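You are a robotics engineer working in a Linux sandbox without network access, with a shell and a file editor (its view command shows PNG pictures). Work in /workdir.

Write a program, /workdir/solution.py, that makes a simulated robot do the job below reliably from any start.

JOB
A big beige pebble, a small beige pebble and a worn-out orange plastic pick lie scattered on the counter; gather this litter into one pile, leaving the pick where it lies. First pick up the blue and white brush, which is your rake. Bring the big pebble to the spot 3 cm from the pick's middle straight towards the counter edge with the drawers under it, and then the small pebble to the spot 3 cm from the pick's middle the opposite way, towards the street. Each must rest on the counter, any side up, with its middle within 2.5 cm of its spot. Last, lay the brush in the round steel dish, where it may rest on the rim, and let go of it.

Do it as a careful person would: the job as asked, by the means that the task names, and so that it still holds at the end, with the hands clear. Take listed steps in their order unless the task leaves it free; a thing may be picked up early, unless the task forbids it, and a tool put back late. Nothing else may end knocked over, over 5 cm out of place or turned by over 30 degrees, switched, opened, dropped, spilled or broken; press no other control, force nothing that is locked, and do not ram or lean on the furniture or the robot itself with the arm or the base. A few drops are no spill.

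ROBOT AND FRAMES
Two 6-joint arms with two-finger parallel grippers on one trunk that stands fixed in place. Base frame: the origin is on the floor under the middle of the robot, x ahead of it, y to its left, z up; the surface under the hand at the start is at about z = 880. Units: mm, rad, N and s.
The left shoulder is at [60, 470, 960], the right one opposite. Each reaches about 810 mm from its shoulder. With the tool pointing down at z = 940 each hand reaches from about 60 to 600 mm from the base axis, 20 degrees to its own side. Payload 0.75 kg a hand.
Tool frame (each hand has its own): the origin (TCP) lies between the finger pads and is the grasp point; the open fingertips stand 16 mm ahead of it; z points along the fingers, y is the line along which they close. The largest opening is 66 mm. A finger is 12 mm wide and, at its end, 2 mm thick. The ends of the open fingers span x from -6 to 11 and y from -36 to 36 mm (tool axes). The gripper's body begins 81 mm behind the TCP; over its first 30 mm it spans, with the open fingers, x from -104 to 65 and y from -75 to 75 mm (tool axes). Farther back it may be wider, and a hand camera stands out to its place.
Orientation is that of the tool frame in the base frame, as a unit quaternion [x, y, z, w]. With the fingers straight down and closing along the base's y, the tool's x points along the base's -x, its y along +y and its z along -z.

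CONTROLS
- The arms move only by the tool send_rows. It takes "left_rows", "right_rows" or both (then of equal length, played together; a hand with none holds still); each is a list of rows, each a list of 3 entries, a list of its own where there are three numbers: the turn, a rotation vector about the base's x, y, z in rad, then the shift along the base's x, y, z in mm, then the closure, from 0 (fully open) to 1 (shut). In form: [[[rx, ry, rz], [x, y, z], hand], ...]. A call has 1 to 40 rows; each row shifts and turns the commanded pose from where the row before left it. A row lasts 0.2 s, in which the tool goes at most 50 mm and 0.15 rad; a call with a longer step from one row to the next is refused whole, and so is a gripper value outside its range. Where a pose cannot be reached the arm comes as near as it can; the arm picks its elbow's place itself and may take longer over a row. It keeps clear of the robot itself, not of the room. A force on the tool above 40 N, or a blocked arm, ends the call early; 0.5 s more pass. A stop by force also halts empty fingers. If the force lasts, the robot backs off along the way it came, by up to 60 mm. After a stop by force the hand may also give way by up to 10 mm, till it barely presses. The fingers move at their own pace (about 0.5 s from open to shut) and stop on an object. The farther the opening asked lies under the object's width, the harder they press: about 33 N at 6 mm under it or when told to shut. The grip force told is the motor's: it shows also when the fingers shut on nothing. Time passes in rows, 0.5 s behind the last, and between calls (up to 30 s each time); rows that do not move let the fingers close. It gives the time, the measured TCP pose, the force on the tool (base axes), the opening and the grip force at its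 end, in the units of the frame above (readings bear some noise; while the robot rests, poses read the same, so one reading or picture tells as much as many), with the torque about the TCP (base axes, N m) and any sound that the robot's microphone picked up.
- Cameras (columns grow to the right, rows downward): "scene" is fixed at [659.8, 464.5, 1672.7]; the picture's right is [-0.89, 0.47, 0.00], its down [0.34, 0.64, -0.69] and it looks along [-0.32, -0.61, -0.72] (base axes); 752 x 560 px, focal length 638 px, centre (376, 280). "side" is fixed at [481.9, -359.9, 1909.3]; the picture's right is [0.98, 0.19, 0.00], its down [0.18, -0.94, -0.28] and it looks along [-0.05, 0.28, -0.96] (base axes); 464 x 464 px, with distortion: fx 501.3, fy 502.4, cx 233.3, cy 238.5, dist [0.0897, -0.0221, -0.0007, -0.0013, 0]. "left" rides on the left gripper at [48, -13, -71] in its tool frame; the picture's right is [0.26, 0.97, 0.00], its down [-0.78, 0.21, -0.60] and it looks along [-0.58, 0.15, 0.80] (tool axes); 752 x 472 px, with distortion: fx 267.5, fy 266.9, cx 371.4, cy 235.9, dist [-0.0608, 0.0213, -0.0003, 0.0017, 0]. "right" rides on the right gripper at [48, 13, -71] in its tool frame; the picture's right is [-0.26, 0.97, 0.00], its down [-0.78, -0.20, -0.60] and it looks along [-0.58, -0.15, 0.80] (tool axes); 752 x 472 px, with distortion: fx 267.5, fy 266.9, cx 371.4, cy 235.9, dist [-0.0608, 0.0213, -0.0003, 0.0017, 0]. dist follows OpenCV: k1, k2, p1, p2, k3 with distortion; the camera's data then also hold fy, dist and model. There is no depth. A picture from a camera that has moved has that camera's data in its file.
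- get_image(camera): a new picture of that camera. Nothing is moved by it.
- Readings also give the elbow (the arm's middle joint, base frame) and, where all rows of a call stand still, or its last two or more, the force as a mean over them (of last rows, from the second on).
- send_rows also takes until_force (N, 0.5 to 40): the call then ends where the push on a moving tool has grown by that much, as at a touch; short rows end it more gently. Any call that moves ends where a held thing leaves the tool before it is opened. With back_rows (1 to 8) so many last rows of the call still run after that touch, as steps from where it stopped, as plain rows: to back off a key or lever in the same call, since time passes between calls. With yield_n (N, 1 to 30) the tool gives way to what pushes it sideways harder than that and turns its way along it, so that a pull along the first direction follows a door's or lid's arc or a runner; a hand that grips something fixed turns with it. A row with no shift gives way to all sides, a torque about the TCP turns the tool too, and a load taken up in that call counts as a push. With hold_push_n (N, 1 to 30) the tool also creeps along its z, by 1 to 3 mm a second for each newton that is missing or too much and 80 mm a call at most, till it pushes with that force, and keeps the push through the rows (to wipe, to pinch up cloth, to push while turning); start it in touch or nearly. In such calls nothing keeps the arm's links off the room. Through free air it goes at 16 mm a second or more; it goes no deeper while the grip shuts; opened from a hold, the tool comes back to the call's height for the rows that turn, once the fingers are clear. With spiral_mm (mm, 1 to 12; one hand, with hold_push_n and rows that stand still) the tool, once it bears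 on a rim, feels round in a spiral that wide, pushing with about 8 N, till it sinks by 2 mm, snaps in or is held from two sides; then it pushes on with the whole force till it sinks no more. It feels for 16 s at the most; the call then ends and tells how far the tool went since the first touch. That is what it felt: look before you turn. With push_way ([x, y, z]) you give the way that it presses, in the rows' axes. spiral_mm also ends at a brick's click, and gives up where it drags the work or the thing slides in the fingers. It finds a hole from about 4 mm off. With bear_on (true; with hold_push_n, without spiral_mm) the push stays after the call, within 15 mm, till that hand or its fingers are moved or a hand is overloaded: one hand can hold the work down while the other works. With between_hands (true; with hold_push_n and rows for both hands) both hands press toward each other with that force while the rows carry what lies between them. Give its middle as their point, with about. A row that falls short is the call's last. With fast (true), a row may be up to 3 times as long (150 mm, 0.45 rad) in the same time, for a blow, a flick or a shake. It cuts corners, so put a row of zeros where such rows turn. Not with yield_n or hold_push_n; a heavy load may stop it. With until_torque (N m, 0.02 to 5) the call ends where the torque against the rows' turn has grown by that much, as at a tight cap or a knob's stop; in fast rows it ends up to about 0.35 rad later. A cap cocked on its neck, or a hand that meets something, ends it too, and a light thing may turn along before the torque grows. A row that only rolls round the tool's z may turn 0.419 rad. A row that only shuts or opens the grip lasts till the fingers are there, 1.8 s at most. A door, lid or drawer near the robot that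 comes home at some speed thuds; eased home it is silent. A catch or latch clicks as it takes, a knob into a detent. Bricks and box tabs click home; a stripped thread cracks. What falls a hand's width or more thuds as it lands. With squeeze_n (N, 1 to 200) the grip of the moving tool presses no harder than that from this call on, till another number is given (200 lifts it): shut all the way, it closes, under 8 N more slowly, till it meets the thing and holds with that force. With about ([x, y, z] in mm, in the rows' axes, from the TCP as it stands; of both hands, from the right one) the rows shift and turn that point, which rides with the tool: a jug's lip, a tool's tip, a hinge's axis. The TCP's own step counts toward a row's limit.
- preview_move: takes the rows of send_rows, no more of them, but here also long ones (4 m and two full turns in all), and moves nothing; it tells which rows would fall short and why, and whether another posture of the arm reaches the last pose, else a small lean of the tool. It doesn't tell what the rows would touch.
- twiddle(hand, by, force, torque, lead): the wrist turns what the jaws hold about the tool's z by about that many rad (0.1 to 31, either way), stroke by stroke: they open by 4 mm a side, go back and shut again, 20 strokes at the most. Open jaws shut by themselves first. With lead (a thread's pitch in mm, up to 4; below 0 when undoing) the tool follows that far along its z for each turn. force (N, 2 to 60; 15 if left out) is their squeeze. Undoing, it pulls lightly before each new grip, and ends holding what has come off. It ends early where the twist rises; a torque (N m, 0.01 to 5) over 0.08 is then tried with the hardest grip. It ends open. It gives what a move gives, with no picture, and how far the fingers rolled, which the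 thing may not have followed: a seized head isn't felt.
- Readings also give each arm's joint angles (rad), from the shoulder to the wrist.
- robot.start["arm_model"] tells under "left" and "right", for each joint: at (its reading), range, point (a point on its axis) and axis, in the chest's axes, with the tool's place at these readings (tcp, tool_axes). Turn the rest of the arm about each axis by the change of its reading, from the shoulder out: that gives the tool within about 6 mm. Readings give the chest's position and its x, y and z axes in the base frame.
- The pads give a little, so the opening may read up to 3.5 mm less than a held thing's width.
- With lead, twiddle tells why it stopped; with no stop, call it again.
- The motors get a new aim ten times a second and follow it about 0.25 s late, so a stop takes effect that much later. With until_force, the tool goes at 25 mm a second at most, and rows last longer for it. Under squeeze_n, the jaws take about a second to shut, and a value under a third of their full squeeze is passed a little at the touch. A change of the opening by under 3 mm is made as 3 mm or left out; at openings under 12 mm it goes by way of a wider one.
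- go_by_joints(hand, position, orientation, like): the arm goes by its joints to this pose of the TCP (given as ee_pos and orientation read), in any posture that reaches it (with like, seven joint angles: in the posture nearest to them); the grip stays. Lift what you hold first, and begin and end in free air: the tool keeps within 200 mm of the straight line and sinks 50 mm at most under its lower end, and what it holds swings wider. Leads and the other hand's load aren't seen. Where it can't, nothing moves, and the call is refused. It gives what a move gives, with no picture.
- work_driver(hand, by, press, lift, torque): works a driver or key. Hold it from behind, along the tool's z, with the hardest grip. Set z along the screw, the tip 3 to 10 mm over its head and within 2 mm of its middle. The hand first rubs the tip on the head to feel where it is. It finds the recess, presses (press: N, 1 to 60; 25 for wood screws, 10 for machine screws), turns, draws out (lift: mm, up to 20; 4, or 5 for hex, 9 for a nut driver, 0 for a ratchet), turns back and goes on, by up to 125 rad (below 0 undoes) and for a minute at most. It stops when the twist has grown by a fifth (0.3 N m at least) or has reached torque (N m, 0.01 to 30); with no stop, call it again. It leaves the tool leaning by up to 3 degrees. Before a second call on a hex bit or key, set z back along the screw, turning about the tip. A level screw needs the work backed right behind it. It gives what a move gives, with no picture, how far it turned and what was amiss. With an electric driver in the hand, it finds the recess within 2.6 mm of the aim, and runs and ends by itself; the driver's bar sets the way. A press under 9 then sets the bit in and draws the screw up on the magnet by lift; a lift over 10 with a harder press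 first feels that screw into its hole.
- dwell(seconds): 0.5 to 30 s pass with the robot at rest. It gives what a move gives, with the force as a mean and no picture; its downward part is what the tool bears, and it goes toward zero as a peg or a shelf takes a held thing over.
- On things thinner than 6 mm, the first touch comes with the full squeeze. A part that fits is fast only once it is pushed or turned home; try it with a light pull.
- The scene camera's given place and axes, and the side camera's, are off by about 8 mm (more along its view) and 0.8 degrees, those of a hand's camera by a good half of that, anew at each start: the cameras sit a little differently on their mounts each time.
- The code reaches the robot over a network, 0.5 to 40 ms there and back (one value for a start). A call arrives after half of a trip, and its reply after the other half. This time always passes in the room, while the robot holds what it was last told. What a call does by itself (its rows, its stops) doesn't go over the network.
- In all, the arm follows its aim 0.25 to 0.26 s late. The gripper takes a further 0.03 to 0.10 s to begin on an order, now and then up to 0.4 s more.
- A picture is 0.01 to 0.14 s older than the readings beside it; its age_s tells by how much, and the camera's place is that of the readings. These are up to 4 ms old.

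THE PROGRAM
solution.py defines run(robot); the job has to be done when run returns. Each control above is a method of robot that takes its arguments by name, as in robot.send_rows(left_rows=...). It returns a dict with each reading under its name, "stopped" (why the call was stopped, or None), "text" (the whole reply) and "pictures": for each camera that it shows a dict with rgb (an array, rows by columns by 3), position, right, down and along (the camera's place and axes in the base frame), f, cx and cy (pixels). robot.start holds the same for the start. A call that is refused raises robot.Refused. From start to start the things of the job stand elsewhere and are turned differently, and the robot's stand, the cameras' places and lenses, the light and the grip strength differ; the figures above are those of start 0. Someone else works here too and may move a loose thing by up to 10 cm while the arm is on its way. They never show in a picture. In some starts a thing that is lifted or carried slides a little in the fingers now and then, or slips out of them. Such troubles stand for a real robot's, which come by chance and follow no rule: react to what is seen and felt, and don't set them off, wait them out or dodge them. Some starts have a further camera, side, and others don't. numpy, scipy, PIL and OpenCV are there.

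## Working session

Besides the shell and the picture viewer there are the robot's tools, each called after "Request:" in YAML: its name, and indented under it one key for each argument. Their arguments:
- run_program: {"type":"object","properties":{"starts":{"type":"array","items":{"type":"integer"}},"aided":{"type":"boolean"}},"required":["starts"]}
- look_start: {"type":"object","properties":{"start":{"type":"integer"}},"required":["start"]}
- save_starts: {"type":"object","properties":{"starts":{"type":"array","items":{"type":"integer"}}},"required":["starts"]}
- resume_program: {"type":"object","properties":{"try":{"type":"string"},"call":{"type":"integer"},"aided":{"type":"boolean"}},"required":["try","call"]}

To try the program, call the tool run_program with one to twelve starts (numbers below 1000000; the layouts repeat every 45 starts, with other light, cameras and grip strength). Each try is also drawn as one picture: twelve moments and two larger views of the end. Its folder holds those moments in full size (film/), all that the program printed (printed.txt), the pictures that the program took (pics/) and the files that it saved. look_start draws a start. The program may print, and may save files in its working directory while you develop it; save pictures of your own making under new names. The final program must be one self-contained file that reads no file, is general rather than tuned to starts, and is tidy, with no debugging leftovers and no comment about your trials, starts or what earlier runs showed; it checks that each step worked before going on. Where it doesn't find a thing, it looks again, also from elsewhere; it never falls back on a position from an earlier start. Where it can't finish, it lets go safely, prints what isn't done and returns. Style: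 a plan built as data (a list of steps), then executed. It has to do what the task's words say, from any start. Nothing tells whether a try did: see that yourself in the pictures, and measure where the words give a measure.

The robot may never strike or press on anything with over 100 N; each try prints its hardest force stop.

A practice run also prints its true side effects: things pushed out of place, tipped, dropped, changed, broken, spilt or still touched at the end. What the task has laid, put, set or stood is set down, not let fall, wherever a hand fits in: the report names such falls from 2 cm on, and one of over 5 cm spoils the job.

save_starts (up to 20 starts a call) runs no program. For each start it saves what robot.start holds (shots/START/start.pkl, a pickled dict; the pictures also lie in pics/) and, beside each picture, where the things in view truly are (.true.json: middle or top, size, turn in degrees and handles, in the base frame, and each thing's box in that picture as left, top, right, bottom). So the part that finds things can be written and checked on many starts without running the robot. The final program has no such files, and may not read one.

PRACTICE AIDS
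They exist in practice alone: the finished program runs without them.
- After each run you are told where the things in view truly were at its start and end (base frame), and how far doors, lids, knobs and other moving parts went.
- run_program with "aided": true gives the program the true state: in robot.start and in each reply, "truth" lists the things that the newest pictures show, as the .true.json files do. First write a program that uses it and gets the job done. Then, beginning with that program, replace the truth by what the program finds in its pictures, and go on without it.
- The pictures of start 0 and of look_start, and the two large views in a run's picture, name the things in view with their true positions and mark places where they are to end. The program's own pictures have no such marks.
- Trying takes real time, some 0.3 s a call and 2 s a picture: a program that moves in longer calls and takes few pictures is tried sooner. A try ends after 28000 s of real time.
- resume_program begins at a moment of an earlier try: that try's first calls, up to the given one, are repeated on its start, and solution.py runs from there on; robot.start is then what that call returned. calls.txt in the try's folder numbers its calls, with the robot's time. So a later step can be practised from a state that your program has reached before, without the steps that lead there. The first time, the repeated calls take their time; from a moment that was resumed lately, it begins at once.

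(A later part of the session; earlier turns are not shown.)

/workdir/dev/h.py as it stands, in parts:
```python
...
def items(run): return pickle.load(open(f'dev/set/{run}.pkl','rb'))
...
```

Request:
run_program:
  starts: [509,510,511,512,513,514,515,516,517,518]

```text
start 509: the program ran to its end; ended at 266 s after 155 calls; force stops 0; side effects: none; picture: runs/033_start509/film.png
truly, at the start (base frame, mm): board brush middle [337.0, -334.0, 888.0], turned 27.0 degrees; pebble middle [327.0, 24.0, 885.0], turned 69.0 degrees; repair counter middle [636.0, 226.0, 441.0], turned -90.0 degrees; pebble middle [324.0, 153.0, 884.0], turned -15.0 degrees; steel parts dish middle [523.0, -154.0, 901.0], turned -178.0 degrees; orange opening pick middle [463.0, -6.0, 880.0], turned -90.0 degrees; yellowed printed case middle [574.0, 204.0, 885.0], turned -91.0 degrees; lid middle [605.0, -28.0, 1090.0], turned 180.0 degrees; tool drawer middle [417.0, 37.0, 761.0], slid to 0.0 (shut 0.0, open 340.0); cleaning alcohol bottle middle [605.0, -28.0, 986.0], turned 180.0 degrees; white usb cable middle [623.0, 100.0, 885.0]; heater temperature dial middle [546.0, -410.0, 917.0], turned to 0.0 degrees (shut -135.0, open 135.0); usb cable plug middle [681.0, 114.0, 884.0], turned -128.0 degrees; silver foil battery middle [625.0, 299.0, 885.0], turned -109.0 degrees; lid middle [700.0, -22.0, 1070.0], turned 180.0 degrees; contact cleaner can middle [700.0, -22.0, 977.0], turned 180.0 degrees
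truly, at the end (base frame, mm): board brush middle [491.0, -145.0, 922.0], turned -19.0 degrees; pebble middle [431.0, -9.0, 885.0], turned 59.0 degrees; repair counter middle [636.0, 226.0, 441.0], turned -90.0 degrees; pebble middle [502.0, -11.0, 884.0], turned -42.0 degrees; steel parts dish middle [523.0, -154.0, 901.0], turned -178.0 degrees; orange opening pick middle [463.0, -6.0, 880.0], turned -90.0 degrees; lid middle [605.0, -28.0, 1090.0], turned 180.0 degrees; cleaning alcohol bottle middle [605.0, -28.0, 986.0], turned 180.0 degrees; heater temperature dial middle [546.0, -410.0, 917.0], turned to 0.0 degrees (shut -135.0, open 135.0); tool drawer middle [417.0, 37.0, 761.0], slid to 0.0 (shut 0.0, open 340.0); lid middle [700.0, -22.0, 1070.0], turned 180.0 degrees; heater switch middle [550.0, -458.0, 918.0], turned to -9.0 degrees (shut -9.0, open 9.0); screen heater middle [625.0, -385.0, 926.0], turned -90.0 degrees; contact cleaner can middle [700.0, -22.0, 977.0], turned 180.0 degrees; ticket drawer middle [415.0, -415.0, 752.0], slid to 0.0 (shut 0.0, open 340.0)
truly, parts that move: tool drawer slides from 0 (shut) to 340 (open) mm: 0 at the start, 0 to 0 on the way, 0 at the end; heater temperature dial turns from -135 (shut) to 135 (open) degrees: 0 at the start, 0 to 0 on the way, 0 at the end; heater switch turns from -9 (shut) to 9 (open) degrees: -9 at the start, -9 to -9 on the way, -9 at the end; ticket drawer slides from 0 (shut) to 340 (open) mm: 0 at the start, 0 to 0 on the way, 0 at the end; hutch socket switch turns from -8 (shut) to 8 (open) degrees: -8 at the start, -8 to -8 on the way, -8 at the end; screen cleaner trigger turns from 0 (shut) to 20 (open) degrees: -0 at the start, -0 to -0 on the way, -0 at the end; battery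 drawer slides from 0 (shut) to 340 (open) mm: 0 at the start, 0 to 0 on the way, 0 at the end
Both pebbles lie by the pick and the brush lies in the dish.

start 510: the program ran to its end; ended at 256 s after 153 calls; force stops 0; side effects: none; picture: runs/033_start510/film.png
truly, at the start (base frame, mm): board brush middle [310.0, -161.0, 888.0], turned 87.0 degrees; pebble middle [458.0, 17.0, 885.0], turned 155.0 degrees; repair counter middle [686.0, 226.0, 441.0], turned -90.0 degrees; pebble middle [372.0, 100.0, 884.0], turned -96.0 degrees; steel parts dish middle [640.0, -145.0, 901.0], turned -90.0 degrees; orange opening pick middle [378.0, -95.0, 880.0], turned -90.0 degrees; lid middle [655.0, -28.0, 1090.0], turned 180.0 degrees; cleaning alcohol bottle middle [655.0, -28.0, 986.0], turned -180.0 degrees; tool drawer middle [467.0, 37.0, 761.0], slid to 0.0 (shut 0.0, open 340.0); heater temperature dial middle [596.0, -410.0, 917.0], turned to 0.0 degrees (shut -135.0, open 135.0); yellowed printed case middle [624.0, 204.0, 885.0], turned -91.0 degrees; ticket drawer middle [466.0, -415.0, 752.0], slid to 0.0 (shut 0.0, open 340.0); heater switch middle [600.0, -458.0, 918.0], turned to -9.0 degrees (shut -9.0, open 9.0); white usb cable middle [673.0, 100.0, 885.0]; screen heater middle [675.0, -385.0, 926.0], turned -90.0 degrees
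truly, at the end (base frame, mm): board brush middle [606.0, -155.0, 922.0], turned 13.0 degrees; pebble middle [345.0, -91.0, 885.0], turned 112.0 degrees; repair counter middle [686.0, 226.0, 441.0], turned -90.0 degrees; pebble middle [416.0, -98.0, 884.0], turned 169.0 degrees; steel parts dish middle [640.0, -145.0, 901.0], turned -90.0 degrees; orange opening pick middle [378.0, -95.0, 880.0], turned -90.0 degrees; lid middle [655.0, -28.0, 1090.0], turned 180.0 degrees; cleaning alcohol bottle middle [655.0, -28.0, 986.0], turned -180.0 degrees; tool drawer middle [467.0, 37.0, 761.0], slid to 0.0 (shut 0.0, open 340.0); heater temperature dial middle [596.0, -410.0, 917.0], turned to 0.0 degrees (shut -135.0, open 135.0); ticket drawer middle [466.0, -415.0, 752.0], slid to 0.0 (shut 0.0, open 340.0); heater switch middle [600.0, -458.0, 918.0], turned to -9.0 degrees (shut -9.0, open 9.0); screen heater middle [675.0, -385.0, 926.0], turned -90.0 degrees
truly, parts that move: tool drawer slides from 0 (shut) to 340 (open) mm: 0 at the start, 0 to 0 on the way, 0 at the end; heater temperature dial turns from -135 (shut) to 135 (open) degrees: 0 at the start, 0 to 0 on the way, 0 at the end; ticket drawer slides from 0 (shut) to 340 (open) mm: 0 at the start, 0 to 0 on the way, 0 at the end; heater switch turns from -9 (shut) to 9 (open) degrees: -9 at the start, -9 to -9 on the way, -9 at the end; screen cleaner trigger turns from 0 (shut) to 20 (open) degrees: -0 at the start, -0 to -0 on the way, -0 at the end; battery drawer slides from 0 (shut) to 340 (open) mm: 0 at the start, 0 to 0 on the way, 0 at the end; hutch socket switch turns from -8 (shut) to 8 (open) degrees: -8 at the start, -8 to -8 on the way, -8 at the end
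Both pebbles lie by the pick and the brush lies in the dish.

start 511: the program ran to its end; ended at 323 s after 199 calls; force stops 0; side effects: none; picture: runs/033_start511/film.png
truly, at the start (base frame, mm): board brush middle [332.0, -265.0, 888.0], turned -116.0 degrees; pebble middle [401.0, 91.0, 885.0], turned -48.0 degrees; repair counter middle [686.0, 226.0, 441.0], turned -90.0 degrees; pebble middle [491.0, 102.0, 884.0], turned -10.0 degrees; steel parts dish middle [688.0, -173.0, 901.0], turned -176.0 degrees; orange opening pick middle [448.0, -70.0, 880.0], turned -90.0 degrees; tool drawer middle [467.0, 37.0, 761.0], slid to 0.0 (shut 0.0, open 340.0); heater temperature dial middle [596.0, -410.0, 917.0], turned to 0.0 degrees (shut -135.0, open 135.0); yellowed printed case middle [624.0, 204.0, 885.0], turned -91.0 degrees; lid middle [655.0, -28.0, 1090.0], turned 180.0 degrees; cleaning alcohol bottle middle [655.0, -28.0, 986.0], turned -180.0 degrees; heater switch middle [600.0, -458.0, 918.0], turned to -9.0 degrees (shut -9.0, open 9.0); ticket drawer middle [466.0, -415.0, 752.0], slid to 0.0 (shut 0.0, open 340.0); white usb cable middle [673.0, 100.0, 885.0]; screen heater middle [675.0, -385.0, 926.0], turned -90.0 degrees; screen cleaner trigger middle [605.0, -539.0, 1060.0], turned to -0.0 degrees (shut 0.0, open 20.0)
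truly, at the end (base frame, mm): board brush middle [655.0, -166.0, 922.0], turned -3.0 degrees; pebble middle [420.0, -67.0, 885.0], turned -98.0 degrees; repair counter middle [686.0, 226.0, 441.0], turned -90.0 degrees; pebble middle [485.0, -68.0, 884.0], turned -10.0 degrees; steel parts dish middle [688.0, -173.0, 901.0], turned -176.0 degrees; orange opening pick middle [448.0, -70.0, 880.0], turned -90.0 degrees; heater temperature dial middle [596.0, -410.0, 917.0], turned to 0.0 degrees (shut -135.0, open 135.0); lid middle [655.0, -28.0, 1090.0], turned 180.0 degrees; cleaning alcohol bottle middle [655.0, -28.0, 986.0], turned -180.0 degrees; heater switch middle [600.0, -458.0, 918.0], turned to -9.0 degrees (shut -9.0, open 9.0); ticket drawer middle [466.0, -415.0, 752.0], slid to 0.0 (shut 0.0, open 340.0); screen heater middle [675.0, -385.0, 926.0], turned -90.0 degrees; tool drawer middle [467.0, 37.0, 761.0], slid to 0.0 (shut 0.0, open 340.0); screen cleaner trigger middle [605.0, -539.0, 1060.0], turned to -0.0 degrees (shut 0.0, open 20.0); lid middle [750.0, -22.0, 1070.0], turned 180.0 degrees; contact cleaner can middle [750.0, -22.0, 977.0], turned 180.0 degrees
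truly, parts that move: tool drawer slides from 0 (shut) to 340 (open) mm: 0 at the start, 0 to 0 on the way, 0 at the end; heater temperature dial turns from -135 (shut) to 135 (open) degrees: 0 at the start, 0 to 0 on the way, 0 at the end; heater switch turns from -9 (shut) to 9 (open) degrees: -9 at the start, -9 to -9 on the way, -9 at the end; ticket drawer slides from 0 (shut) to 340 (open) mm: 0 at the start, 0 to 0 on the way, 0 at the end; screen cleaner trigger turns from 0 (shut) to 20 (open) degrees: -0 at the start, -0 to -0 on the way, -0 at the end; battery drawer slides from 0 (shut) to 340 (open) mm: 0 at the start, 0 to 0 on the way, 0 at the end; hutch socket switch turns from -8 (shut) to 8 (open) degrees: -8 at the start, -8 to -8 on the way, -8 at the end
Both pebbles lie by the pick and the brush lies in the dish.

start 512: the program ran to its end; ended at 299 s after 183 calls; force stops 0; side effects: none; picture: runs/033_start512/film.png
truly, at the start (base frame, mm): board brush middle [433.0, -168.0, 888.0], turned 103.0 degrees; pebble middle [374.0, 106.0, 885.0], turned 89.0 degrees; repair counter middle [636.0, 176.0, 441.0], turned -90.0 degrees; pebble middle [474.0, 39.0, 884.0], turned 93.0 degrees; steel parts dish middle [566.0, -239.0, 901.0], turned 1.0 degrees; orange opening pick middle [391.0, -17.0, 880.0], turned -90.0 degrees; lid middle [605.0, -78.0, 1090.0], turned 180.0 degrees; cleaning alcohol bottle middle [605.0, -78.0, 986.0], turned -180.0 degrees; yellowed printed case middle [574.0, 154.0, 885.0], turned -91.0 degrees; tool drawer middle [417.0, -13.0, 761.0], slid to 0.0 (shut 0.0, open 340.0); white usb cable middle [623.0, 50.0, 885.0]; heater temperature dial middle [546.0, -460.0, 917.0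], turned to 0.0 degrees (shut -135.0, open 135.0); lid middle [700.0, -72.0, 1070.0], turned 180.0 degrees; contact cleaner can middle [700.0, -72.0, 977.0], turned 180.0 degrees; silver foil battery middle [625.0, 249.0, 885.0], turned -109.0 degrees; screen heater middle [625.0, -435.0, 926.0], turned -90.0 degrees
truly, at the end (base frame, mm): board brush middle [538.0, -223.0, 922.0], turned -32.0 degrees; pebble middle [358.0, -20.0, 885.0], turned 84.0 degrees; repair counter middle [636.0, 176.0, 441.0], turned -90.0 degrees; pebble middle [431.0, -11.0, 884.0], turned 81.0 degrees; steel parts dish middle [566.0, -239.0, 901.0], turned 1.0 degrees; orange opening pick middle [391.0, -17.0, 880.0], turned -90.0 degrees; lid middle [605.0, -78.0, 1090.0], turned 180.0 degrees; cleaning alcohol bottle middle [605.0, -78.0, 986.0], turned -180.0 degrees; tool drawer middle [417.0, -13.0, 761.0], slid to 0.0 (shut 0.0, open 340.0); heater temperature dial middle [546.0, -460.0, 917.0], turned to 0.0 degrees (shut -135.0, open 135.0); lid middle [700.0, -72.0, 1070.0], turned 180.0 degrees; contact cleaner can middle [700.0, -72.0, 977.0], turned 180.0 degrees; white usb cable middle [623.0, 50.0, 885.0]; screen heater middle [625.0, -435.0, 926.0], turned -90.0 degrees; heater switch middle [550.0, -508.0, 918.0], turned to -9.0 degrees (shut -9.0, open 9.0); ticket drawer middle [416.0, -465.0, 752.0], slid to 0.0 (shut 0.0, open 340.0)
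truly, parts that move: tool drawer slides from 0 (shut) to 340 (open) mm: 0 at the start, 0 to 0 on the way, 0 at the end; heater temperature dial turns from -135 (shut) to 135 (open) degrees: 0 at the start, 0 to 0 on the way, 0 at the end; heater switch turns from -9 (shut) to 9 (open) degrees: -9 at the start, -9 to -9 on the way, -9 at the end; ticket drawer slides from 0 (shut) to 340 (open) mm: 0 at the start, 0 to 0 on the way, 0 at the end; screen cleaner trigger turns from 0 (shut) to 20 (open) degrees: -0 at the start, -0 to -0 on the way, -0 at the end; hutch socket switch turns from -8 (shut) to 8 (open) degrees: -8 at the start, -8 to -8 on the way, -8 at the end; battery drawer slides from 0 (shut) to 340 (open) mm: 0 at the start, 0 to 0 on the way, 0 at the end
Both pebbles lie by the pick and the brush lies in the dish.

start 513: the program ran to its end; ended at 328 s after 181 calls; force stops 0; side effects: none; picture: runs/033_start513/film.png
truly, at the start (base frame, mm): board brush middle [287.0, -453.0, 888.0], turned 140.0 degrees; pebble middle [368.0, 110.0, 885.0], turned -130.0 degrees; repair counter middle [636.0, 126.0, 441.0], turned -90.0 degrees; pebble middle [280.0, 46.0, 884.0], turned -79.0 degrees; steel parts dish middle [648.0, -265.0, 901.0], turned -95.0 degrees; orange opening pick middle [402.0, -67.0, 880.0], turned -90.0 degrees; tool drawer middle [417.0, -63.0, 761.0], slid to 0.0 (shut 0.0, open 340.0); yellowed printed case middle [574.0, 104.0, 885.0], turned -91.0 degrees; lid middle [605.0, -128.0, 1090.0], turned 180.0 degrees; cleaning alcohol bottle middle [605.0, -128.0, 986.0], turned 180.0 degrees; white usb cable middle [623.0, 0.0, 885.0]; heater temperature dial middle [546.0, -510.0,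 917.0], turned to 0.0 degrees (shut -135.0, open 135.0); silver foil battery middle [625.0, 199.0, 885.0], turned -109.0 degrees; usb cable plug middle [681.0, 14.0, 884.0], turned -128.0 degrees; lid middle [700.0, -122.0, 1070.0], turned 180.0 degrees; sim eject pin middle [630.0, 208.0, 884.0], turned 121.0 degrees
truly, at the end (base frame, mm): board brush middle [614.0, -264.0, 922.0], turned 0.0 degrees; pebble middle [369.0, -63.0, 885.0], turned -120.0 degrees; repair counter middle [636.0, 126.0, 441.0], turned -90.0 degrees; pebble middle [440.0, -69.0, 884.0], turned -19.0 degrees; steel parts dish middle [648.0, -265.0, 901.0], turned -95.0 degrees; lid middle [605.0, -128.0, 1090.0], turned 180.0 degrees; orange opening pick middle [402.0, -67.0, 880.0], turned -90.0 degrees; cleaning alcohol bottle middle [605.0, -128.0, 986.0], turned 180.0 degrees; heater temperature dial middle [546.0, -510.0, 917.0], turned to 0.0 degrees (shut -135.0, open 135.0); heater switch middle [550.0, -558.0, 918.0], turned to -9.0 degrees (shut -9.0, open 9.0); screen cleaner trigger middle [555.0, -639.0, 1060.0], turned to -0.0 degrees (shut 0.0, open 20.0)
truly, parts that move: tool drawer slides from 0 (shut) to 340 (open) mm: 0 at the start, 0 to 0 on the way, 0 at the end; heater temperature dial turns from -135 (shut) to 135 (open) degrees: 0 at the start, 0 to 0 on the way, 0 at the end; heater switch turns from -9 (shut) to 9 (open) degrees: -9 at the start, -9 to -9 on the way, -9 at the end; screen cleaner trigger turns from 0 (shut) to 20 (open) degrees: -0 at the start, -0 to -0 on the way, -0 at the end; ticket drawer slides from 0 (shut) to 340 (open) mm: 0 at the start, 0 to 0 on the way, 0 at the end; hutch socket switch turns from -8 (shut) to 8 (open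) degrees: -8 at the start, -8 to -8 on the way, -8 at the end; battery drawer slides from 0 (shut) to 340 (open) mm: 0 at the start, 0 to 0 on the way, 0 at the end
Both pebbles lie by the pick and the brush lies in the dish.

start 514: the program ran to its end; ended at 233 s after 139 calls; force stops 0; side effects: none; picture: runs/033_start514/film.png
truly, at the start (base frame, mm): board brush middle [317.0, -284.0, 888.0], turned -78.0 degrees; pebble middle [282.0, 29.0, 885.0], turned 114.0 degrees; repair counter middle [636.0, 226.0, 441.0], turned -90.0 degrees; pebble middle [511.0, 13.0, 884.0], turned -94.0 degrees; steel parts dish middle [661.0, -169.0, 901.0], turned -180.0 degrees; orange opening pick middle [328.0, -42.0, 880.0], turned -90.0 degrees; heater temperature dial middle [546.0, -410.0, 917.0], turned to 0.0 degrees (shut -135.0, open 135.0); tool drawer middle [417.0, 37.0, 761.0], slid to 0.0 (shut 0.0, open 340.0); lid middle [605.0, -28.0, 1090.0], turned 180.0 degrees; cleaning alcohol bottle middle [605.0, -28.0, 986.0], turned -180.0 degrees; heater switch middle [550.0, -458.0, 918.0], turned to -9.0 degrees (shut -9.0, open 9.0); screen heater middle [625.0, -385.0, 926.0], turned -90.0 degrees; yellowed printed case middle [574.0, 204.0, 885.0], turned -91.0 degrees; screen cleaner trigger middle [555.0, -539.0, 1060.0], turned to -0.0 degrees (shut 0.0, open 20.0); white usb cable middle [623.0, 100.0, 885.0]; lid middle [700.0, -22.0, 1070.0], turned 180.0 degrees
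truly, at the end (base frame, mm): board brush middle [622.0, -172.0, 923.0], turned -1.0 degrees; pebble middle [297.0, -43.0, 885.0], turned 113.0 degrees; repair counter middle [636.0, 226.0, 441.0], turned -90.0 degrees; pebble middle [368.0, -45.0, 884.0], turned -67.0 degrees; steel parts dish middle [661.0, -169.0, 901.0], turned -180.0 degrees; orange opening pick middle [328.0, -42.0, 880.0], turned -90.0 degrees; heater temperature dial middle [546.0, -410.0, 917.0], turned to 0.0 degrees (shut -135.0, open 135.0); lid middle [605.0, -28.0, 1090.0], turned 180.0 degrees; cleaning alcohol bottle middle [605.0, -28.0, 986.0], turned -180.0 degrees; heater switch middle [550.0, -458.0, 918.0], turned to -9.0 degrees (shut -9.0, open 9.0); screen heater middle [625.0, -385.0, 926.0], turned -90.0 degrees; screen cleaner trigger middle [555.0, -539.0, 1060.0], turned to -0.0 degrees (shut 0.0, open 20.0); tool drawer middle [417.0, 37.0, 761.0], slid to 0.0 (shut 0.0, open 340.0); lid middle [700.0, -22.0, 1070.0], turned 180.0 degrees; contact cleaner can middle [700.0, -22.0, 977.0], turned 180.0 degrees; hutch socket switch middle [760.0, -207.0, 985.0], turned to -8.0 degrees (shut -8.0, open 8.0)
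truly, parts that move: heater temperature dial turns from -135 (shut) to 135 (open) degrees: 0 at the start, 0 to 0 on the way, 0 at the end; tool drawer slides from 0 (shut) to 340 (open) mm: 0 at the start, 0 to 0 on the way, 0 at the end; heater switch turns from -9 (shut) to 9 (open) degrees: -9 at the start, -9 to -9 on the way, -9 at the end; screen cleaner trigger turns from 0 (shut) to 20 (open) degrees: -0 at the start, -0 to -0 on the way, -0 at the end; hutch socket switch turns from -8 (shut) to 8 (open) degrees: -8 at the start, -8 to -8 on the way, -8 at the end; ticket drawer slides from 0 (shut) to 340 (open) mm: 0 at the start, 0 to 0 on the way, 0 at the end; battery drawer slides from 0 (shut) to 340 (open) mm: 0 at the start, 0 to 0 on the way, 0 at the end
Both pebbles lie by the pick and the brush lies in the dish.

start 515: the program ran to its end; ended at 267 s after 162 calls; force stops 0; side effects: none; picture: runs/033_start515/film.png
truly, at the start (base frame, mm): board brush middle [359.0, -191.0, 888.0], turned -160.0 degrees; pebble middle [347.0, -85.0, 885.0], turned 120.0 degrees; repair counter middle [636.0, 176.0, 441.0], turned -90.0 degrees; pebble middle [387.0, -62.0, 884.0], turned 14.0 degrees; steel parts dish middle [583.0, -228.0, 901.0], turned -11.0 degrees; orange opening pick middle [281.0, -85.0, 880.0], turned -90.0 degrees; tool drawer middle [417.0, -13.0, 761.0], slid to 0.0 (shut 0.0, open 340.0); lid middle [605.0, -78.0, 1090.0], turned 180.0 degrees; yellowed printed case middle [574.0, 154.0, 885.0], turned -91.0 degrees; cleaning alcohol bottle middle [605.0, -78.0, 986.0], turned 180.0 degrees; white usb cable middle [623.0, 50.0, 885.0]; heater temperature dial middle [546.0, -460.0, 917.0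], turned to 0.0 degrees (shut -135.0, open 135.0); screen cleaner trigger middle [555.0, -589.0, 1060.0], turned to -0.0 degrees (shut 0.0, open 20.0); usb cable plug middle [681.0, 64.0, 884.0], turned -128.0 degrees; screen heater middle [625.0, -435.0, 926.0], turned -90.0 degrees; lid middle [700.0, -72.0, 1070.0], turned 180.0 degrees
truly, at the end (base frame, mm): board brush middle [548.0, -219.0, 923.0], turned -23.0 degrees; pebble middle [254.0, -85.0, 885.0], turned 103.0 degrees; repair counter middle [636.0, 176.0, 441.0], turned -90.0 degrees; pebble middle [317.0, -85.0, 884.0], turned 17.0 degrees; steel parts dish middle [583.0, -228.0, 901.0], turned -11.0 degrees; orange opening pick middle [281.0, -85.0, 880.0], turned -90.0 degrees; lid middle [605.0, -78.0, 1090.0], turned 180.0 degrees; heater temperature dial middle [546.0, -460.0, 917.0], turned to 0.0 degrees (shut -135.0, open 135.0); cleaning alcohol bottle middle [605.0, -78.0, 986.0], turned 180.0 degrees; screen cleaner trigger middle [555.0, -589.0, 1060.0], turned to -0.0 degrees (shut 0.0, open 20.0); screen heater middle [625.0, -435.0, 926.0], turned -90.0 degrees; lid middle [700.0, -72.0, 1070.0], turned 180.0 degrees
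truly, parts that move: tool drawer slides from 0 (shut) to 340 (open) mm: 0 at the start, 0 to 0 on the way, 0 at the end; heater temperature dial turns from -135 (shut) to 135 (open) degrees: 0 at the start, 0 to 0 on the way, 0 at the end; screen cleaner trigger turns from 0 (shut) to 20 (open) degrees: -0 at the start, -0 to -0 on the way, -0 at the end; ticket drawer slides from 0 (shut) to 340 (open) mm: 0 at the start, 0 to 0 on the way, 0 at the end; hutch socket switch turns from -8 (shut) to 8 (open) degrees: -8 at the start, -8 to -8 on the way, -8 at the end; heater switch turns from -9 (shut) to 9 (open) degrees: -9 at the start, -9 to -9 on the way, -9 at the end; battery drawer slides from 0 (shut) to 340 (open) mm: 0 at the start, 0 to 0 on the way, 0 at the end
Both pebbles lie by the pick and the brush lies in the dish.

start 516: the program ran to its end; ended at 311 s after 177 calls; force stops 0; side effects: none; picture: runs/033_start516/film.png
truly, at the start (base frame, mm): board brush middle [362.0, -310.0, 888.0], turned -151.0 degrees; pebble middle [308.0, 91.0, 885.0], turned -139.0 degrees; repair counter middle [636.0, 126.0, 441.0], turned -90.0 degrees; pebble middle [495.0, -31.0, 884.0], turned -12.0 degrees; steel parts dish middle [648.0, -277.0, 901.0], turned 96.0 degrees; orange opening pick middle [324.0, -131.0, 880.0], turned -90.0 degrees; lid middle [605.0, -128.0, 1090.0], turned 180.0 degrees; yellowed printed case middle [574.0, 104.0, 885.0], turned -91.0 degrees; cleaning alcohol bottle middle [605.0, -128.0, 986.0], turned -180.0 degrees; tool drawer middle [417.0, -63.0, 761.0], slid to 0.0 (shut 0.0, open 340.0); white usb cable middle [623.0, 0.0, 885.0]; heater temperature dial middle [546.0, -510.0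, 917.0], turned to 0.0 degrees (shut -135.0, open 135.0); lid middle [700.0, -122.0, 1070.0], turned 180.0 degrees; silver foil battery middle [625.0, 199.0, 885.0], turned -109.0 degrees; screen heater middle [625.0, -485.0, 926.0], turned -90.0 degrees; heater switch middle [550.0, -558.0, 918.0], turned to -9.0 degrees (shut -9.0, open 9.0)
truly, at the end (base frame, mm): board brush middle [601.0, -277.0, 924.0], turned -1.0 degrees; pebble middle [297.0, -129.0, 885.0], turned 167.0 degrees; repair counter middle [636.0, 126.0, 441.0], turned -90.0 degrees; pebble middle [364.0, -132.0, 884.0], turned 10.0 degrees; steel parts dish middle [648.0, -277.0, 901.0], turned 96.0 degrees; orange opening pick middle [324.0, -131.0, 880.0], turned -90.0 degrees; lid middle [605.0, -128.0, 1090.0], turned 180.0 degrees; cleaning alcohol bottle middle [605.0, -128.0, 986.0], turned -180.0 degrees; heater temperature dial middle [546.0, -510.0, 917.0], turned to 0.0 degrees (shut -135.0, open 135.0); lid middle [700.0, -122.0, 1070.0], turned 180.0 degrees; screen heater middle [625.0, -485.0, 926.0], turned -90.0 degrees; heater switch middle [550.0, -558.0, 918.0], turned to -9.0 degrees (shut -9.0, open 9.0); tool drawer middle [417.0, -63.0, 761.0], slid to 0.0 (shut 0.0, open 340.0); contact cleaner can middle [700.0, -122.0, 977.0], turned 180.0 degrees; screen cleaner trigger middle [555.0, -639.0, 1060.0], turned to -0.0 degrees (shut 0.0, open 20.0)
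truly, parts that move: tool drawer slides from 0 (shut) to 340 (open) mm: 0 at the start, 0 to 0 on the way, 0 at the end; heater temperature dial turns from -135 (shut) to 135 (open) degrees: 0 at the start, 0 to 0 on the way, 0 at the end; heater switch turns from -9 (shut) to 9 (open) degrees: -9 at the start, -9 to -9 on the way, -9 at the end; screen cleaner trigger turns from 0 (shut) to 20 (open) degrees: -0 at the start, -0 to -0 on the way, -0 at the end; ticket drawer slides from 0 (shut) to 340 (open) mm: 0 at the start, 0 to 0 on the way, 0 at the end; hutch socket switch turns from -8 (shut) to 8 (open) degrees: -8 at the start, -8 to -8 on the way, -8 at the end; battery drawer slides from 0 (shut) to 340 (open) mm: 0 at the start, 0 to 0 on the way, 0 at the end
Both pebbles lie by the pick and the brush lies in the dish.

start 517: the program ran to its end; ended at 324 s after 196 calls; force stops 0; side effects: none; picture: runs/033_start517/film.png
truly, at the start (base frame, mm): board brush middle [303.0, -296.0, 888.0], turned -146.0 degrees; pebble middle [281.0, 102.0, 885.0], turned -141.0 degrees; repair counter middle [636.0, 126.0, 441.0], turned -90.0 degrees; pebble middle [430.0, 103.0, 884.0], turned 82.0 degrees; steel parts dish middle [632.0, -254.0, 901.0], turned 89.0 degrees; orange opening pick middle [354.0, -87.0, 880.0], turned -90.0 degrees; lid middle [605.0, -128.0, 1090.0], turned 180.0 degrees; cleaning alcohol bottle middle [605.0, -128.0, 986.0], turned 180.0 degrees; tool drawer middle [417.0, -63.0, 761.0], slid to 0.0 (shut 0.0, open 340.0); yellowed printed case middle [574.0, 104.0, 885.0], turned -91.0 degrees; lid middle [700.0, -122.0, 1070.0], turned 180.0 degrees; contact cleaner can middle [700.0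, -122.0, 977.0], turned 180.0 degrees; heater temperature dial middle [546.0, -510.0, 917.0], turned to 0.0 degrees (shut -135.0, open 135.0); white usb cable middle [623.0, 0.0, 885.0]; screen heater middle [625.0, -485.0, 926.0], turned -90.0 degrees; heater switch middle [550.0, -558.0, 918.0], turned to -9.0 degrees (shut -9.0, open 9.0)
truly, at the end (base frame, mm): board brush middle [595.0, -254.0, 923.0], turned -3.0 degrees; pebble middle [327.0, -85.0, 885.0], turned 179.0 degrees; repair counter middle [636.0, 126.0, 441.0], turned -90.0 degrees; pebble middle [391.0, -90.0, 884.0], turned -169.0 degrees; steel parts dish middle [632.0, -254.0, 901.0], turned 89.0 degrees; orange opening pick middle [354.0, -87.0, 880.0], turned -90.0 degrees; lid middle [605.0, -128.0, 1090.0], turned 180.0 degrees; cleaning alcohol bottle middle [605.0, -128.0, 986.0], turned 180.0 degrees; tool drawer middle [417.0, -63.0, 761.0], slid to 0.0 (shut 0.0, open 340.0); lid middle [700.0, -122.0, 1070.0], turned 180.0 degrees; contact cleaner can middle [700.0, -122.0, 977.0], turned 180.0 degrees; heater temperature dial middle [546.0, -510.0, 917.0], turned to 0.0 degrees (shut -135.0, open 135.0); white usb cable middle [623.0, 0.0, 885.0]; screen heater middle [625.0, -485.0, 926.0], turned -90.0 degrees; heater switch middle [550.0, -558.0, 918.0], turned to -9.0 degrees (shut -9.0, open 9.0); hutch socket switch middle [760.0, -307.0, 985.0], turned to -8.0 degrees (shut -8.0, open 8.0)
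truly, parts that move: tool drawer slides from 0 (shut) to 340 (open) mm: 0 at the start, 0 to 0 on the way, 0 at the end; heater temperature dial turns from -135 (shut) to 135 (open) degrees: 0 at the start, 0 to 0 on the way, 0 at the end; heater switch turns from -9 (shut) to 9 (open) degrees: -9 at the start, -9 to -9 on the way, -9 at the end; hutch socket switch turns from -8 (shut) to 8 (open) degrees: -8 at the start, -8 to -8 on the way, -8 at the end; screen cleaner trigger turns from 0 (shut) to 20 (open) degrees: -0 at the start, -0 to -0 on the way, -0 at the end; battery drawer slides from 0 (shut) to 340 (open) mm: 0 at the start, 0 to 0 on the way, 0 at the end
Both pebbles lie by the pick and the brush lies in the dish.

start 518: the program ran to its end; ended at 349 s after 210 calls; force stops 0; side effects: none; picture: runs/033_start518/film.png
truly, at the start (base frame, mm): board brush middle [322.0, -310.0, 888.0], turned -148.0 degrees; pebble middle [445.0, 18.0, 885.0], turned 33.0 degrees; repair counter middle [636.0, 176.0, 441.0], turned -90.0 degrees; pebble middle [531.0, 43.0, 884.0], turned -84.0 degrees; steel parts dish middle [626.0, -216.0, 901.0], turned -176.0 degrees; orange opening pick middle [458.0, -184.0, 880.0], turned -90.0 degrees; tool drawer middle [417.0, -13.0, 761.0], slid to 0.0 (shut 0.0, open 340.0); lid middle [605.0, -78.0, 1090.0], turned 180.0 degrees; cleaning alcohol bottle middle [605.0, -78.0, 986.0], turned 180.0 degrees; yellowed printed case middle [574.0, 154.0, 885.0], turned -91.0 degrees; white usb cable middle [623.0, 50.0, 885.0]; heater temperature dial middle [546.0, -460.0, 917.0], turned to 0.0 degrees (shut -135.0, open 135.0); heater switch middle [550.0, -508.0, 918.0], turned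 to -9.0 degrees (shut -9.0, open 9.0); lid middle [700.0, -72.0, 1070.0], turned 180.0 degrees; contact cleaner can middle [700.0, -72.0, 977.0], turned 180.0 degrees; usb cable plug middle [681.0, 64.0, 884.0], turned -128.0 degrees
truly, at the end (base frame, mm): board brush middle [589.0, -217.0, 923.0], turned 0.0 degrees; pebble middle [428.0, -183.0, 885.0], turned 24.0 degrees; repair counter middle [636.0, 176.0, 441.0], turned -90.0 degrees; pebble middle [500.0, -185.0, 884.0], turned -29.0 degrees; steel parts dish middle [626.0, -216.0, 901.0], turned -176.0 degrees; orange opening pick middle [458.0, -184.0, 880.0], turned -90.0 degrees; lid middle [605.0, -78.0, 1090.0], turned 180.0 degrees; heater temperature dial middle [546.0, -460.0, 917.0], turned to 0.0 degrees (shut -135.0, open 135.0); screen cleaner trigger middle [555.0, -589.0, 1060.0], turned to -0.0 degrees (shut 0.0, open 20.0); heater switch middle [550.0, -508.0, 918.0], turned to -9.0 degrees (shut -9.0, open 9.0); cleaning alcohol bottle middle [605.0, -78.0, 986.0], turned 180.0 degrees; screen heater middle [625.0, -435.0, 926.0], turned -90.0 degrees
truly, parts that move: tool drawer slides from 0 (shut) to 340 (open) mm: 0 at the start, 0 to 0 on the way, 0 at the end; heater temperature dial turns from -135 (shut) to 135 (open) degrees: 0 at the start, 0 to 0 on the way, 0 at the end; heater switch turns from -9 (shut) to 9 (open) degrees: -9 at the start, -9 to -9 on the way, -9 at the end; ticket drawer slides from 0 (shut) to 340 (open) mm: 0 at the start, 0 to 0 on the way, 0 at the end; hutch socket switch turns from -8 (shut) to 8 (open) degrees: -8 at the start, -8 to -8 on the way, -8 at the end; screen cleaner trigger turns from 0 (shut) to 20 (open) degrees: -0 at the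 start, -0 to -0 on the way, -0 at the end; battery drawer slides from 0 (shut) to 340 (open) mm: 0 at the start, 0 to 0 on the way, 0 at the end
Both pebbles lie by the pick and the brush lies in the dish.
```

```bash
cd /workdir && python - <<'E'
import math
d={498:((417,-80),(480,-80),(452,-79)),499:((393,-155),(455,-159),(422,-154)),500:((327,-122),(397,-125),(363,-125)),501:((369,-152),(436,-156),(401,-152)),502:((365,-282),(428,-280),(394,-281)),503:((455,-30),(524,-30),(489,-30)),504:((386,49),(455,47),(419,46)),505:((291,-216),(356,-215),(321,-215)),506:((359,-19),(430,-21),(391,-21)),507:((385,19),(453,21),(419,19)),508:((507,-104),(568,-101),(537,-102)),509:((431,-9),(502,-11),(463,-6)),510:((345,-91),(416,-98),(378,-95)),511:((420,-67),(485,-68),(448,-70)),512:((358,-20),(431,-11),(391,-17)),513:((369,-63),(440,-69),(402,-67)),514:((297,-43),(368,-45),(328,-42)),515:((254,-85),(317,-85),(281,-85)),516:((297,-129),(364,-132),(324,-131)),517:((327,-85),(391,-90),(354,-87)),518:((428,-183),(500,-185),(458,-184))}
w=0
for k,(b,s,p) in d.items():
    eb=math.dist(b,(p[0]-30,p[1]));es=math.dist(s,(p[0]+30,p[1]));w=max(w,eb,es)
    print(k,round(eb,1),round(es,1),end=' | ')
print('\nworst',w)
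E
for r in runs/03[0-3]_start*; do n=$(grep -vc "^Both pebbles" $r/printed.txt); [ "$n" != 0 ] && echo "$r: $(grep -v '^Both pebbles' $r/printed.txt | tr '\n' '|')"; done; ls -d runs/03[0-3]_start* | wc -l; head -60 runs/032_start502/calls.txt | cut -c1-160
```

```text
498 5.1 2.2 | 499 1.4 5.8 | 500 6.7 4.0 | 501 2.0 6.4 | 502 1.4 4.1 | 503 4.0 5.0 | 504 4.2 6.1 | 505 1.0 5.0 | 506 2.8 9.0 | 507 4.0 4.5 | 508 2.0 1.4 | 509 3.6 10.3 | 510 5.0 8.5 | 511 3.6 7.3 | 512 4.2 11.7 | 513 5.0 8.2 | 514 1.4 10.4 | 515 3.0 6.0 | 516 3.6 10.0 | 517 3.6 7.6 | 518 1.0 12.0 | 
worst 12.041594578792296
runs/030_start477: Trying again: the brush has slipped out of the fingers.|
runs/030_start478: Trying again: the brush has slipped out of the fingers.|
runs/031_start492: Trying again: the place for the brush has changed.|
runs/032_start500: Trying again: the brush is no longer under the hand.|
runs/032_start502: Trying again: the fingers did not close on the brush.|
runs/032_start505: Trying again: not all things were seen on the counter.|
45
1 3.1 s send_rows
2 5.5 s send_rows
3 5.5 s get_image
4 11.2 s send_rows
5 11.2 s get_image
6 17.8 s send_rows
7 17.8 s get_image
8 23.1 s send_rows
9 23.1 s get_image
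10 25.6 s send_rows
11 25.6 s get_image
12 29.4 s send_rows
13 29.4 s get_image
14 31.6 s send_rows
15 31.6 s get_image
16 36.5 s send_rows
17 36.5 s get_image
18 40.1 s send_rows
19 40.1 s get_image
20 44.3 s send_rows
21 44.3 s get_image
22 49.2 s send_rows
23 49.2 s get_image
24 51.0 s send_rows
25 51.0 s get_image
26 54.7 s send_rows
27 54.7 s get_image
28 57.5 s send_rows
29 57.5 s get_image
30 66.3 s send_rows
31 67.0 s send_rows
32 67.0 s get_image
33 69.2 s send_rows
34 69.2 s get_image
35 74.3 s send_rows
36 74.3 s get_image
37 78.7 s send_rows
38 78.7 s get_image
39 80.4 s send_rows
40 82.5 s send_rows
41 82.5 s get_image
42 86.3 s send_rows
43 86.4 s get_image
44 87.9 s send_rows
45 89.0 s send_rows
46 90.4 s send_rows
47 91.7 s send_rows
48 93.0 s send_rows
49 95.0 s send_rows
50 96.1 s send_rows
51 97.2 s send_rows
52 97.2 s get_image
53 102.7 s send_rows
54 102.7 s get_image
55 109.2 s send_rows
56 109.2 s get_image
57 117.9 s send_rows
58 120.8 s send_rows
59 120.9 s get_image
60 122.5 s send_rows
```

View /workdir/runs/032_start502/film.png

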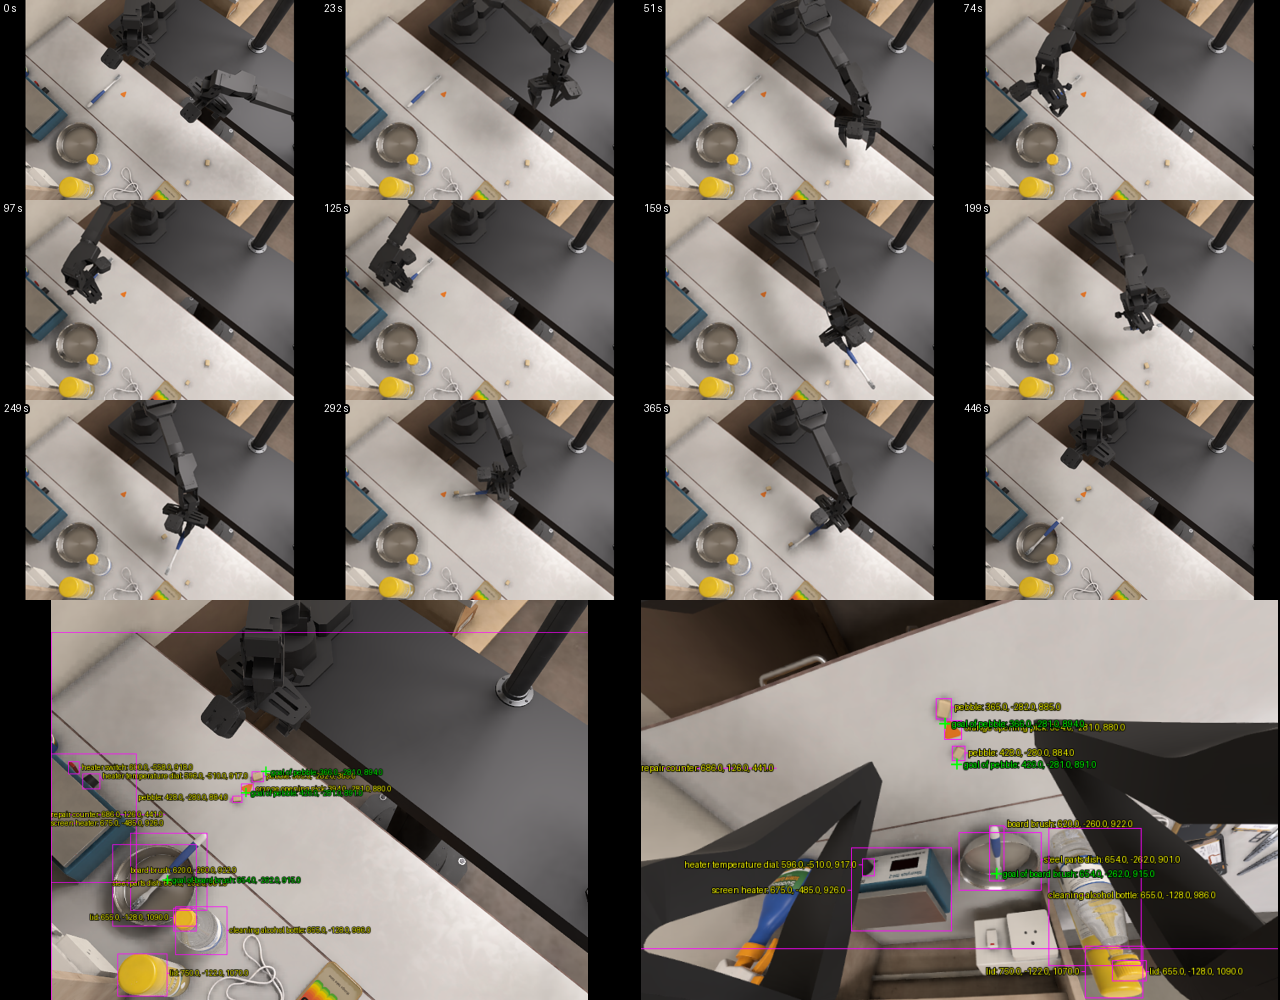

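View /workdir/runs/032_start500/film.png

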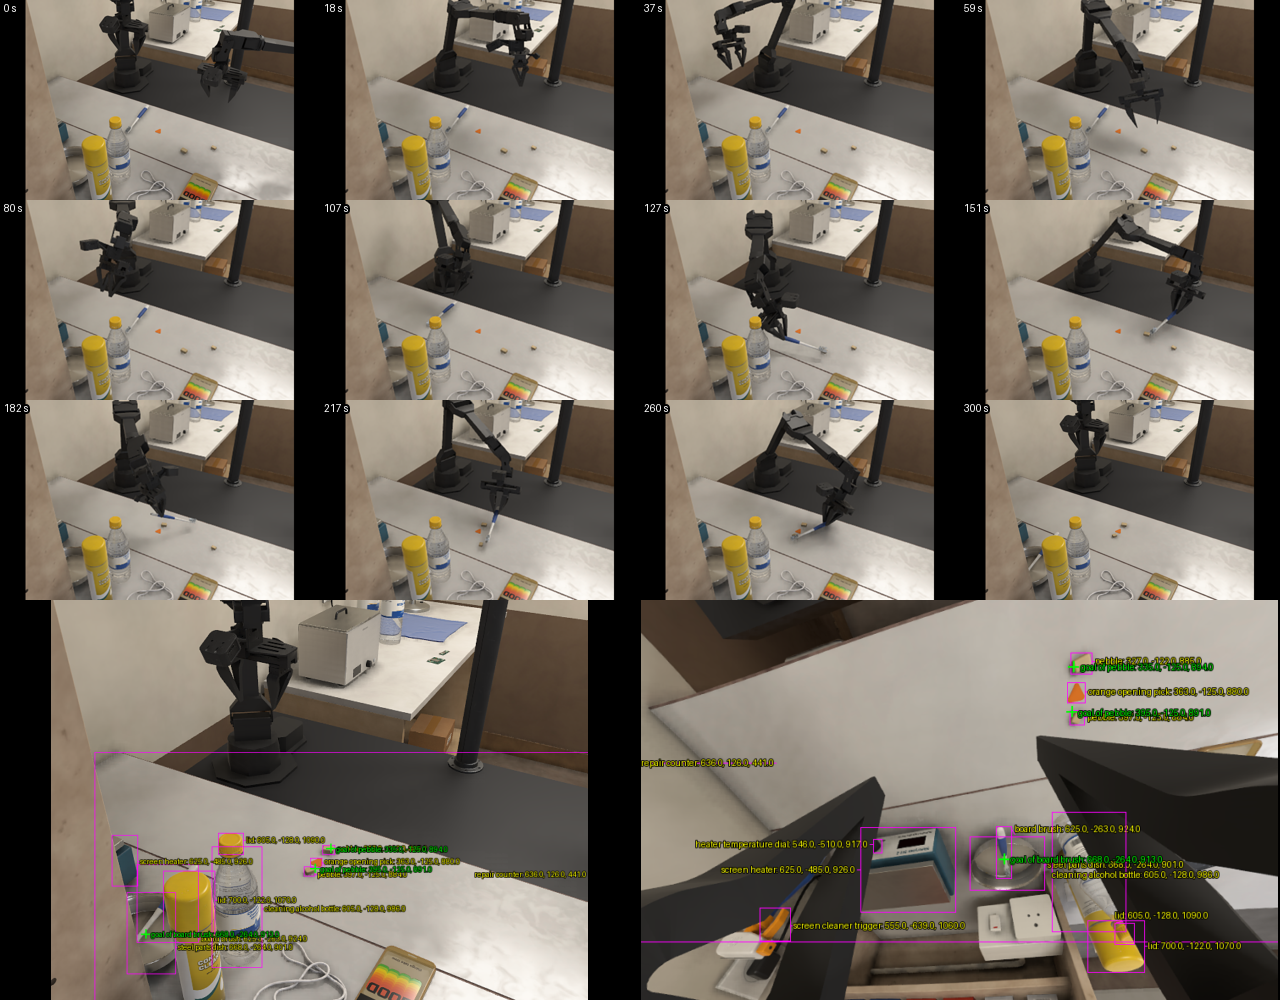

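View /workdir/runs/032_start505/film.png

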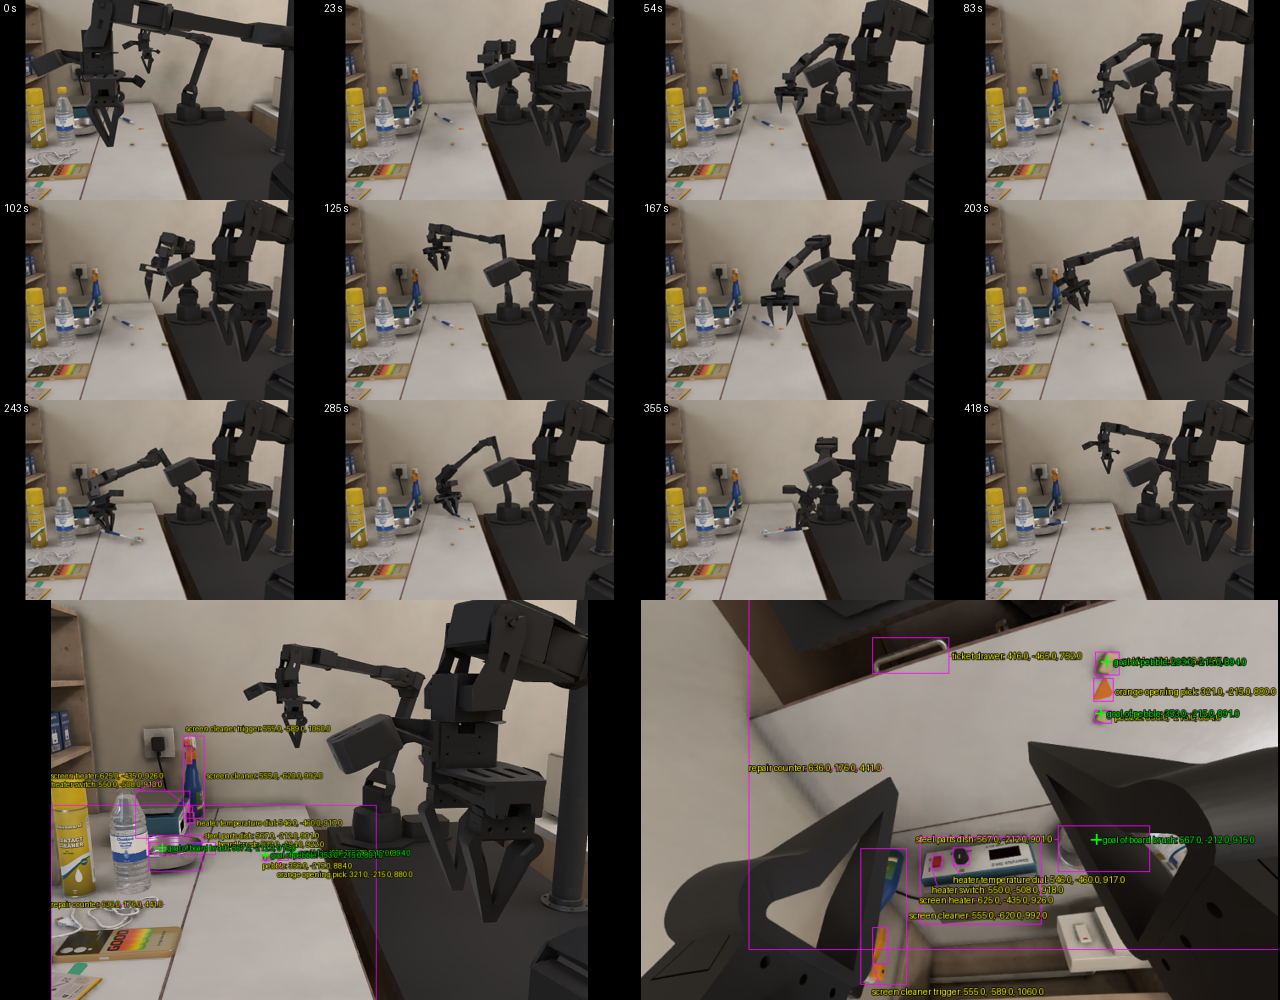

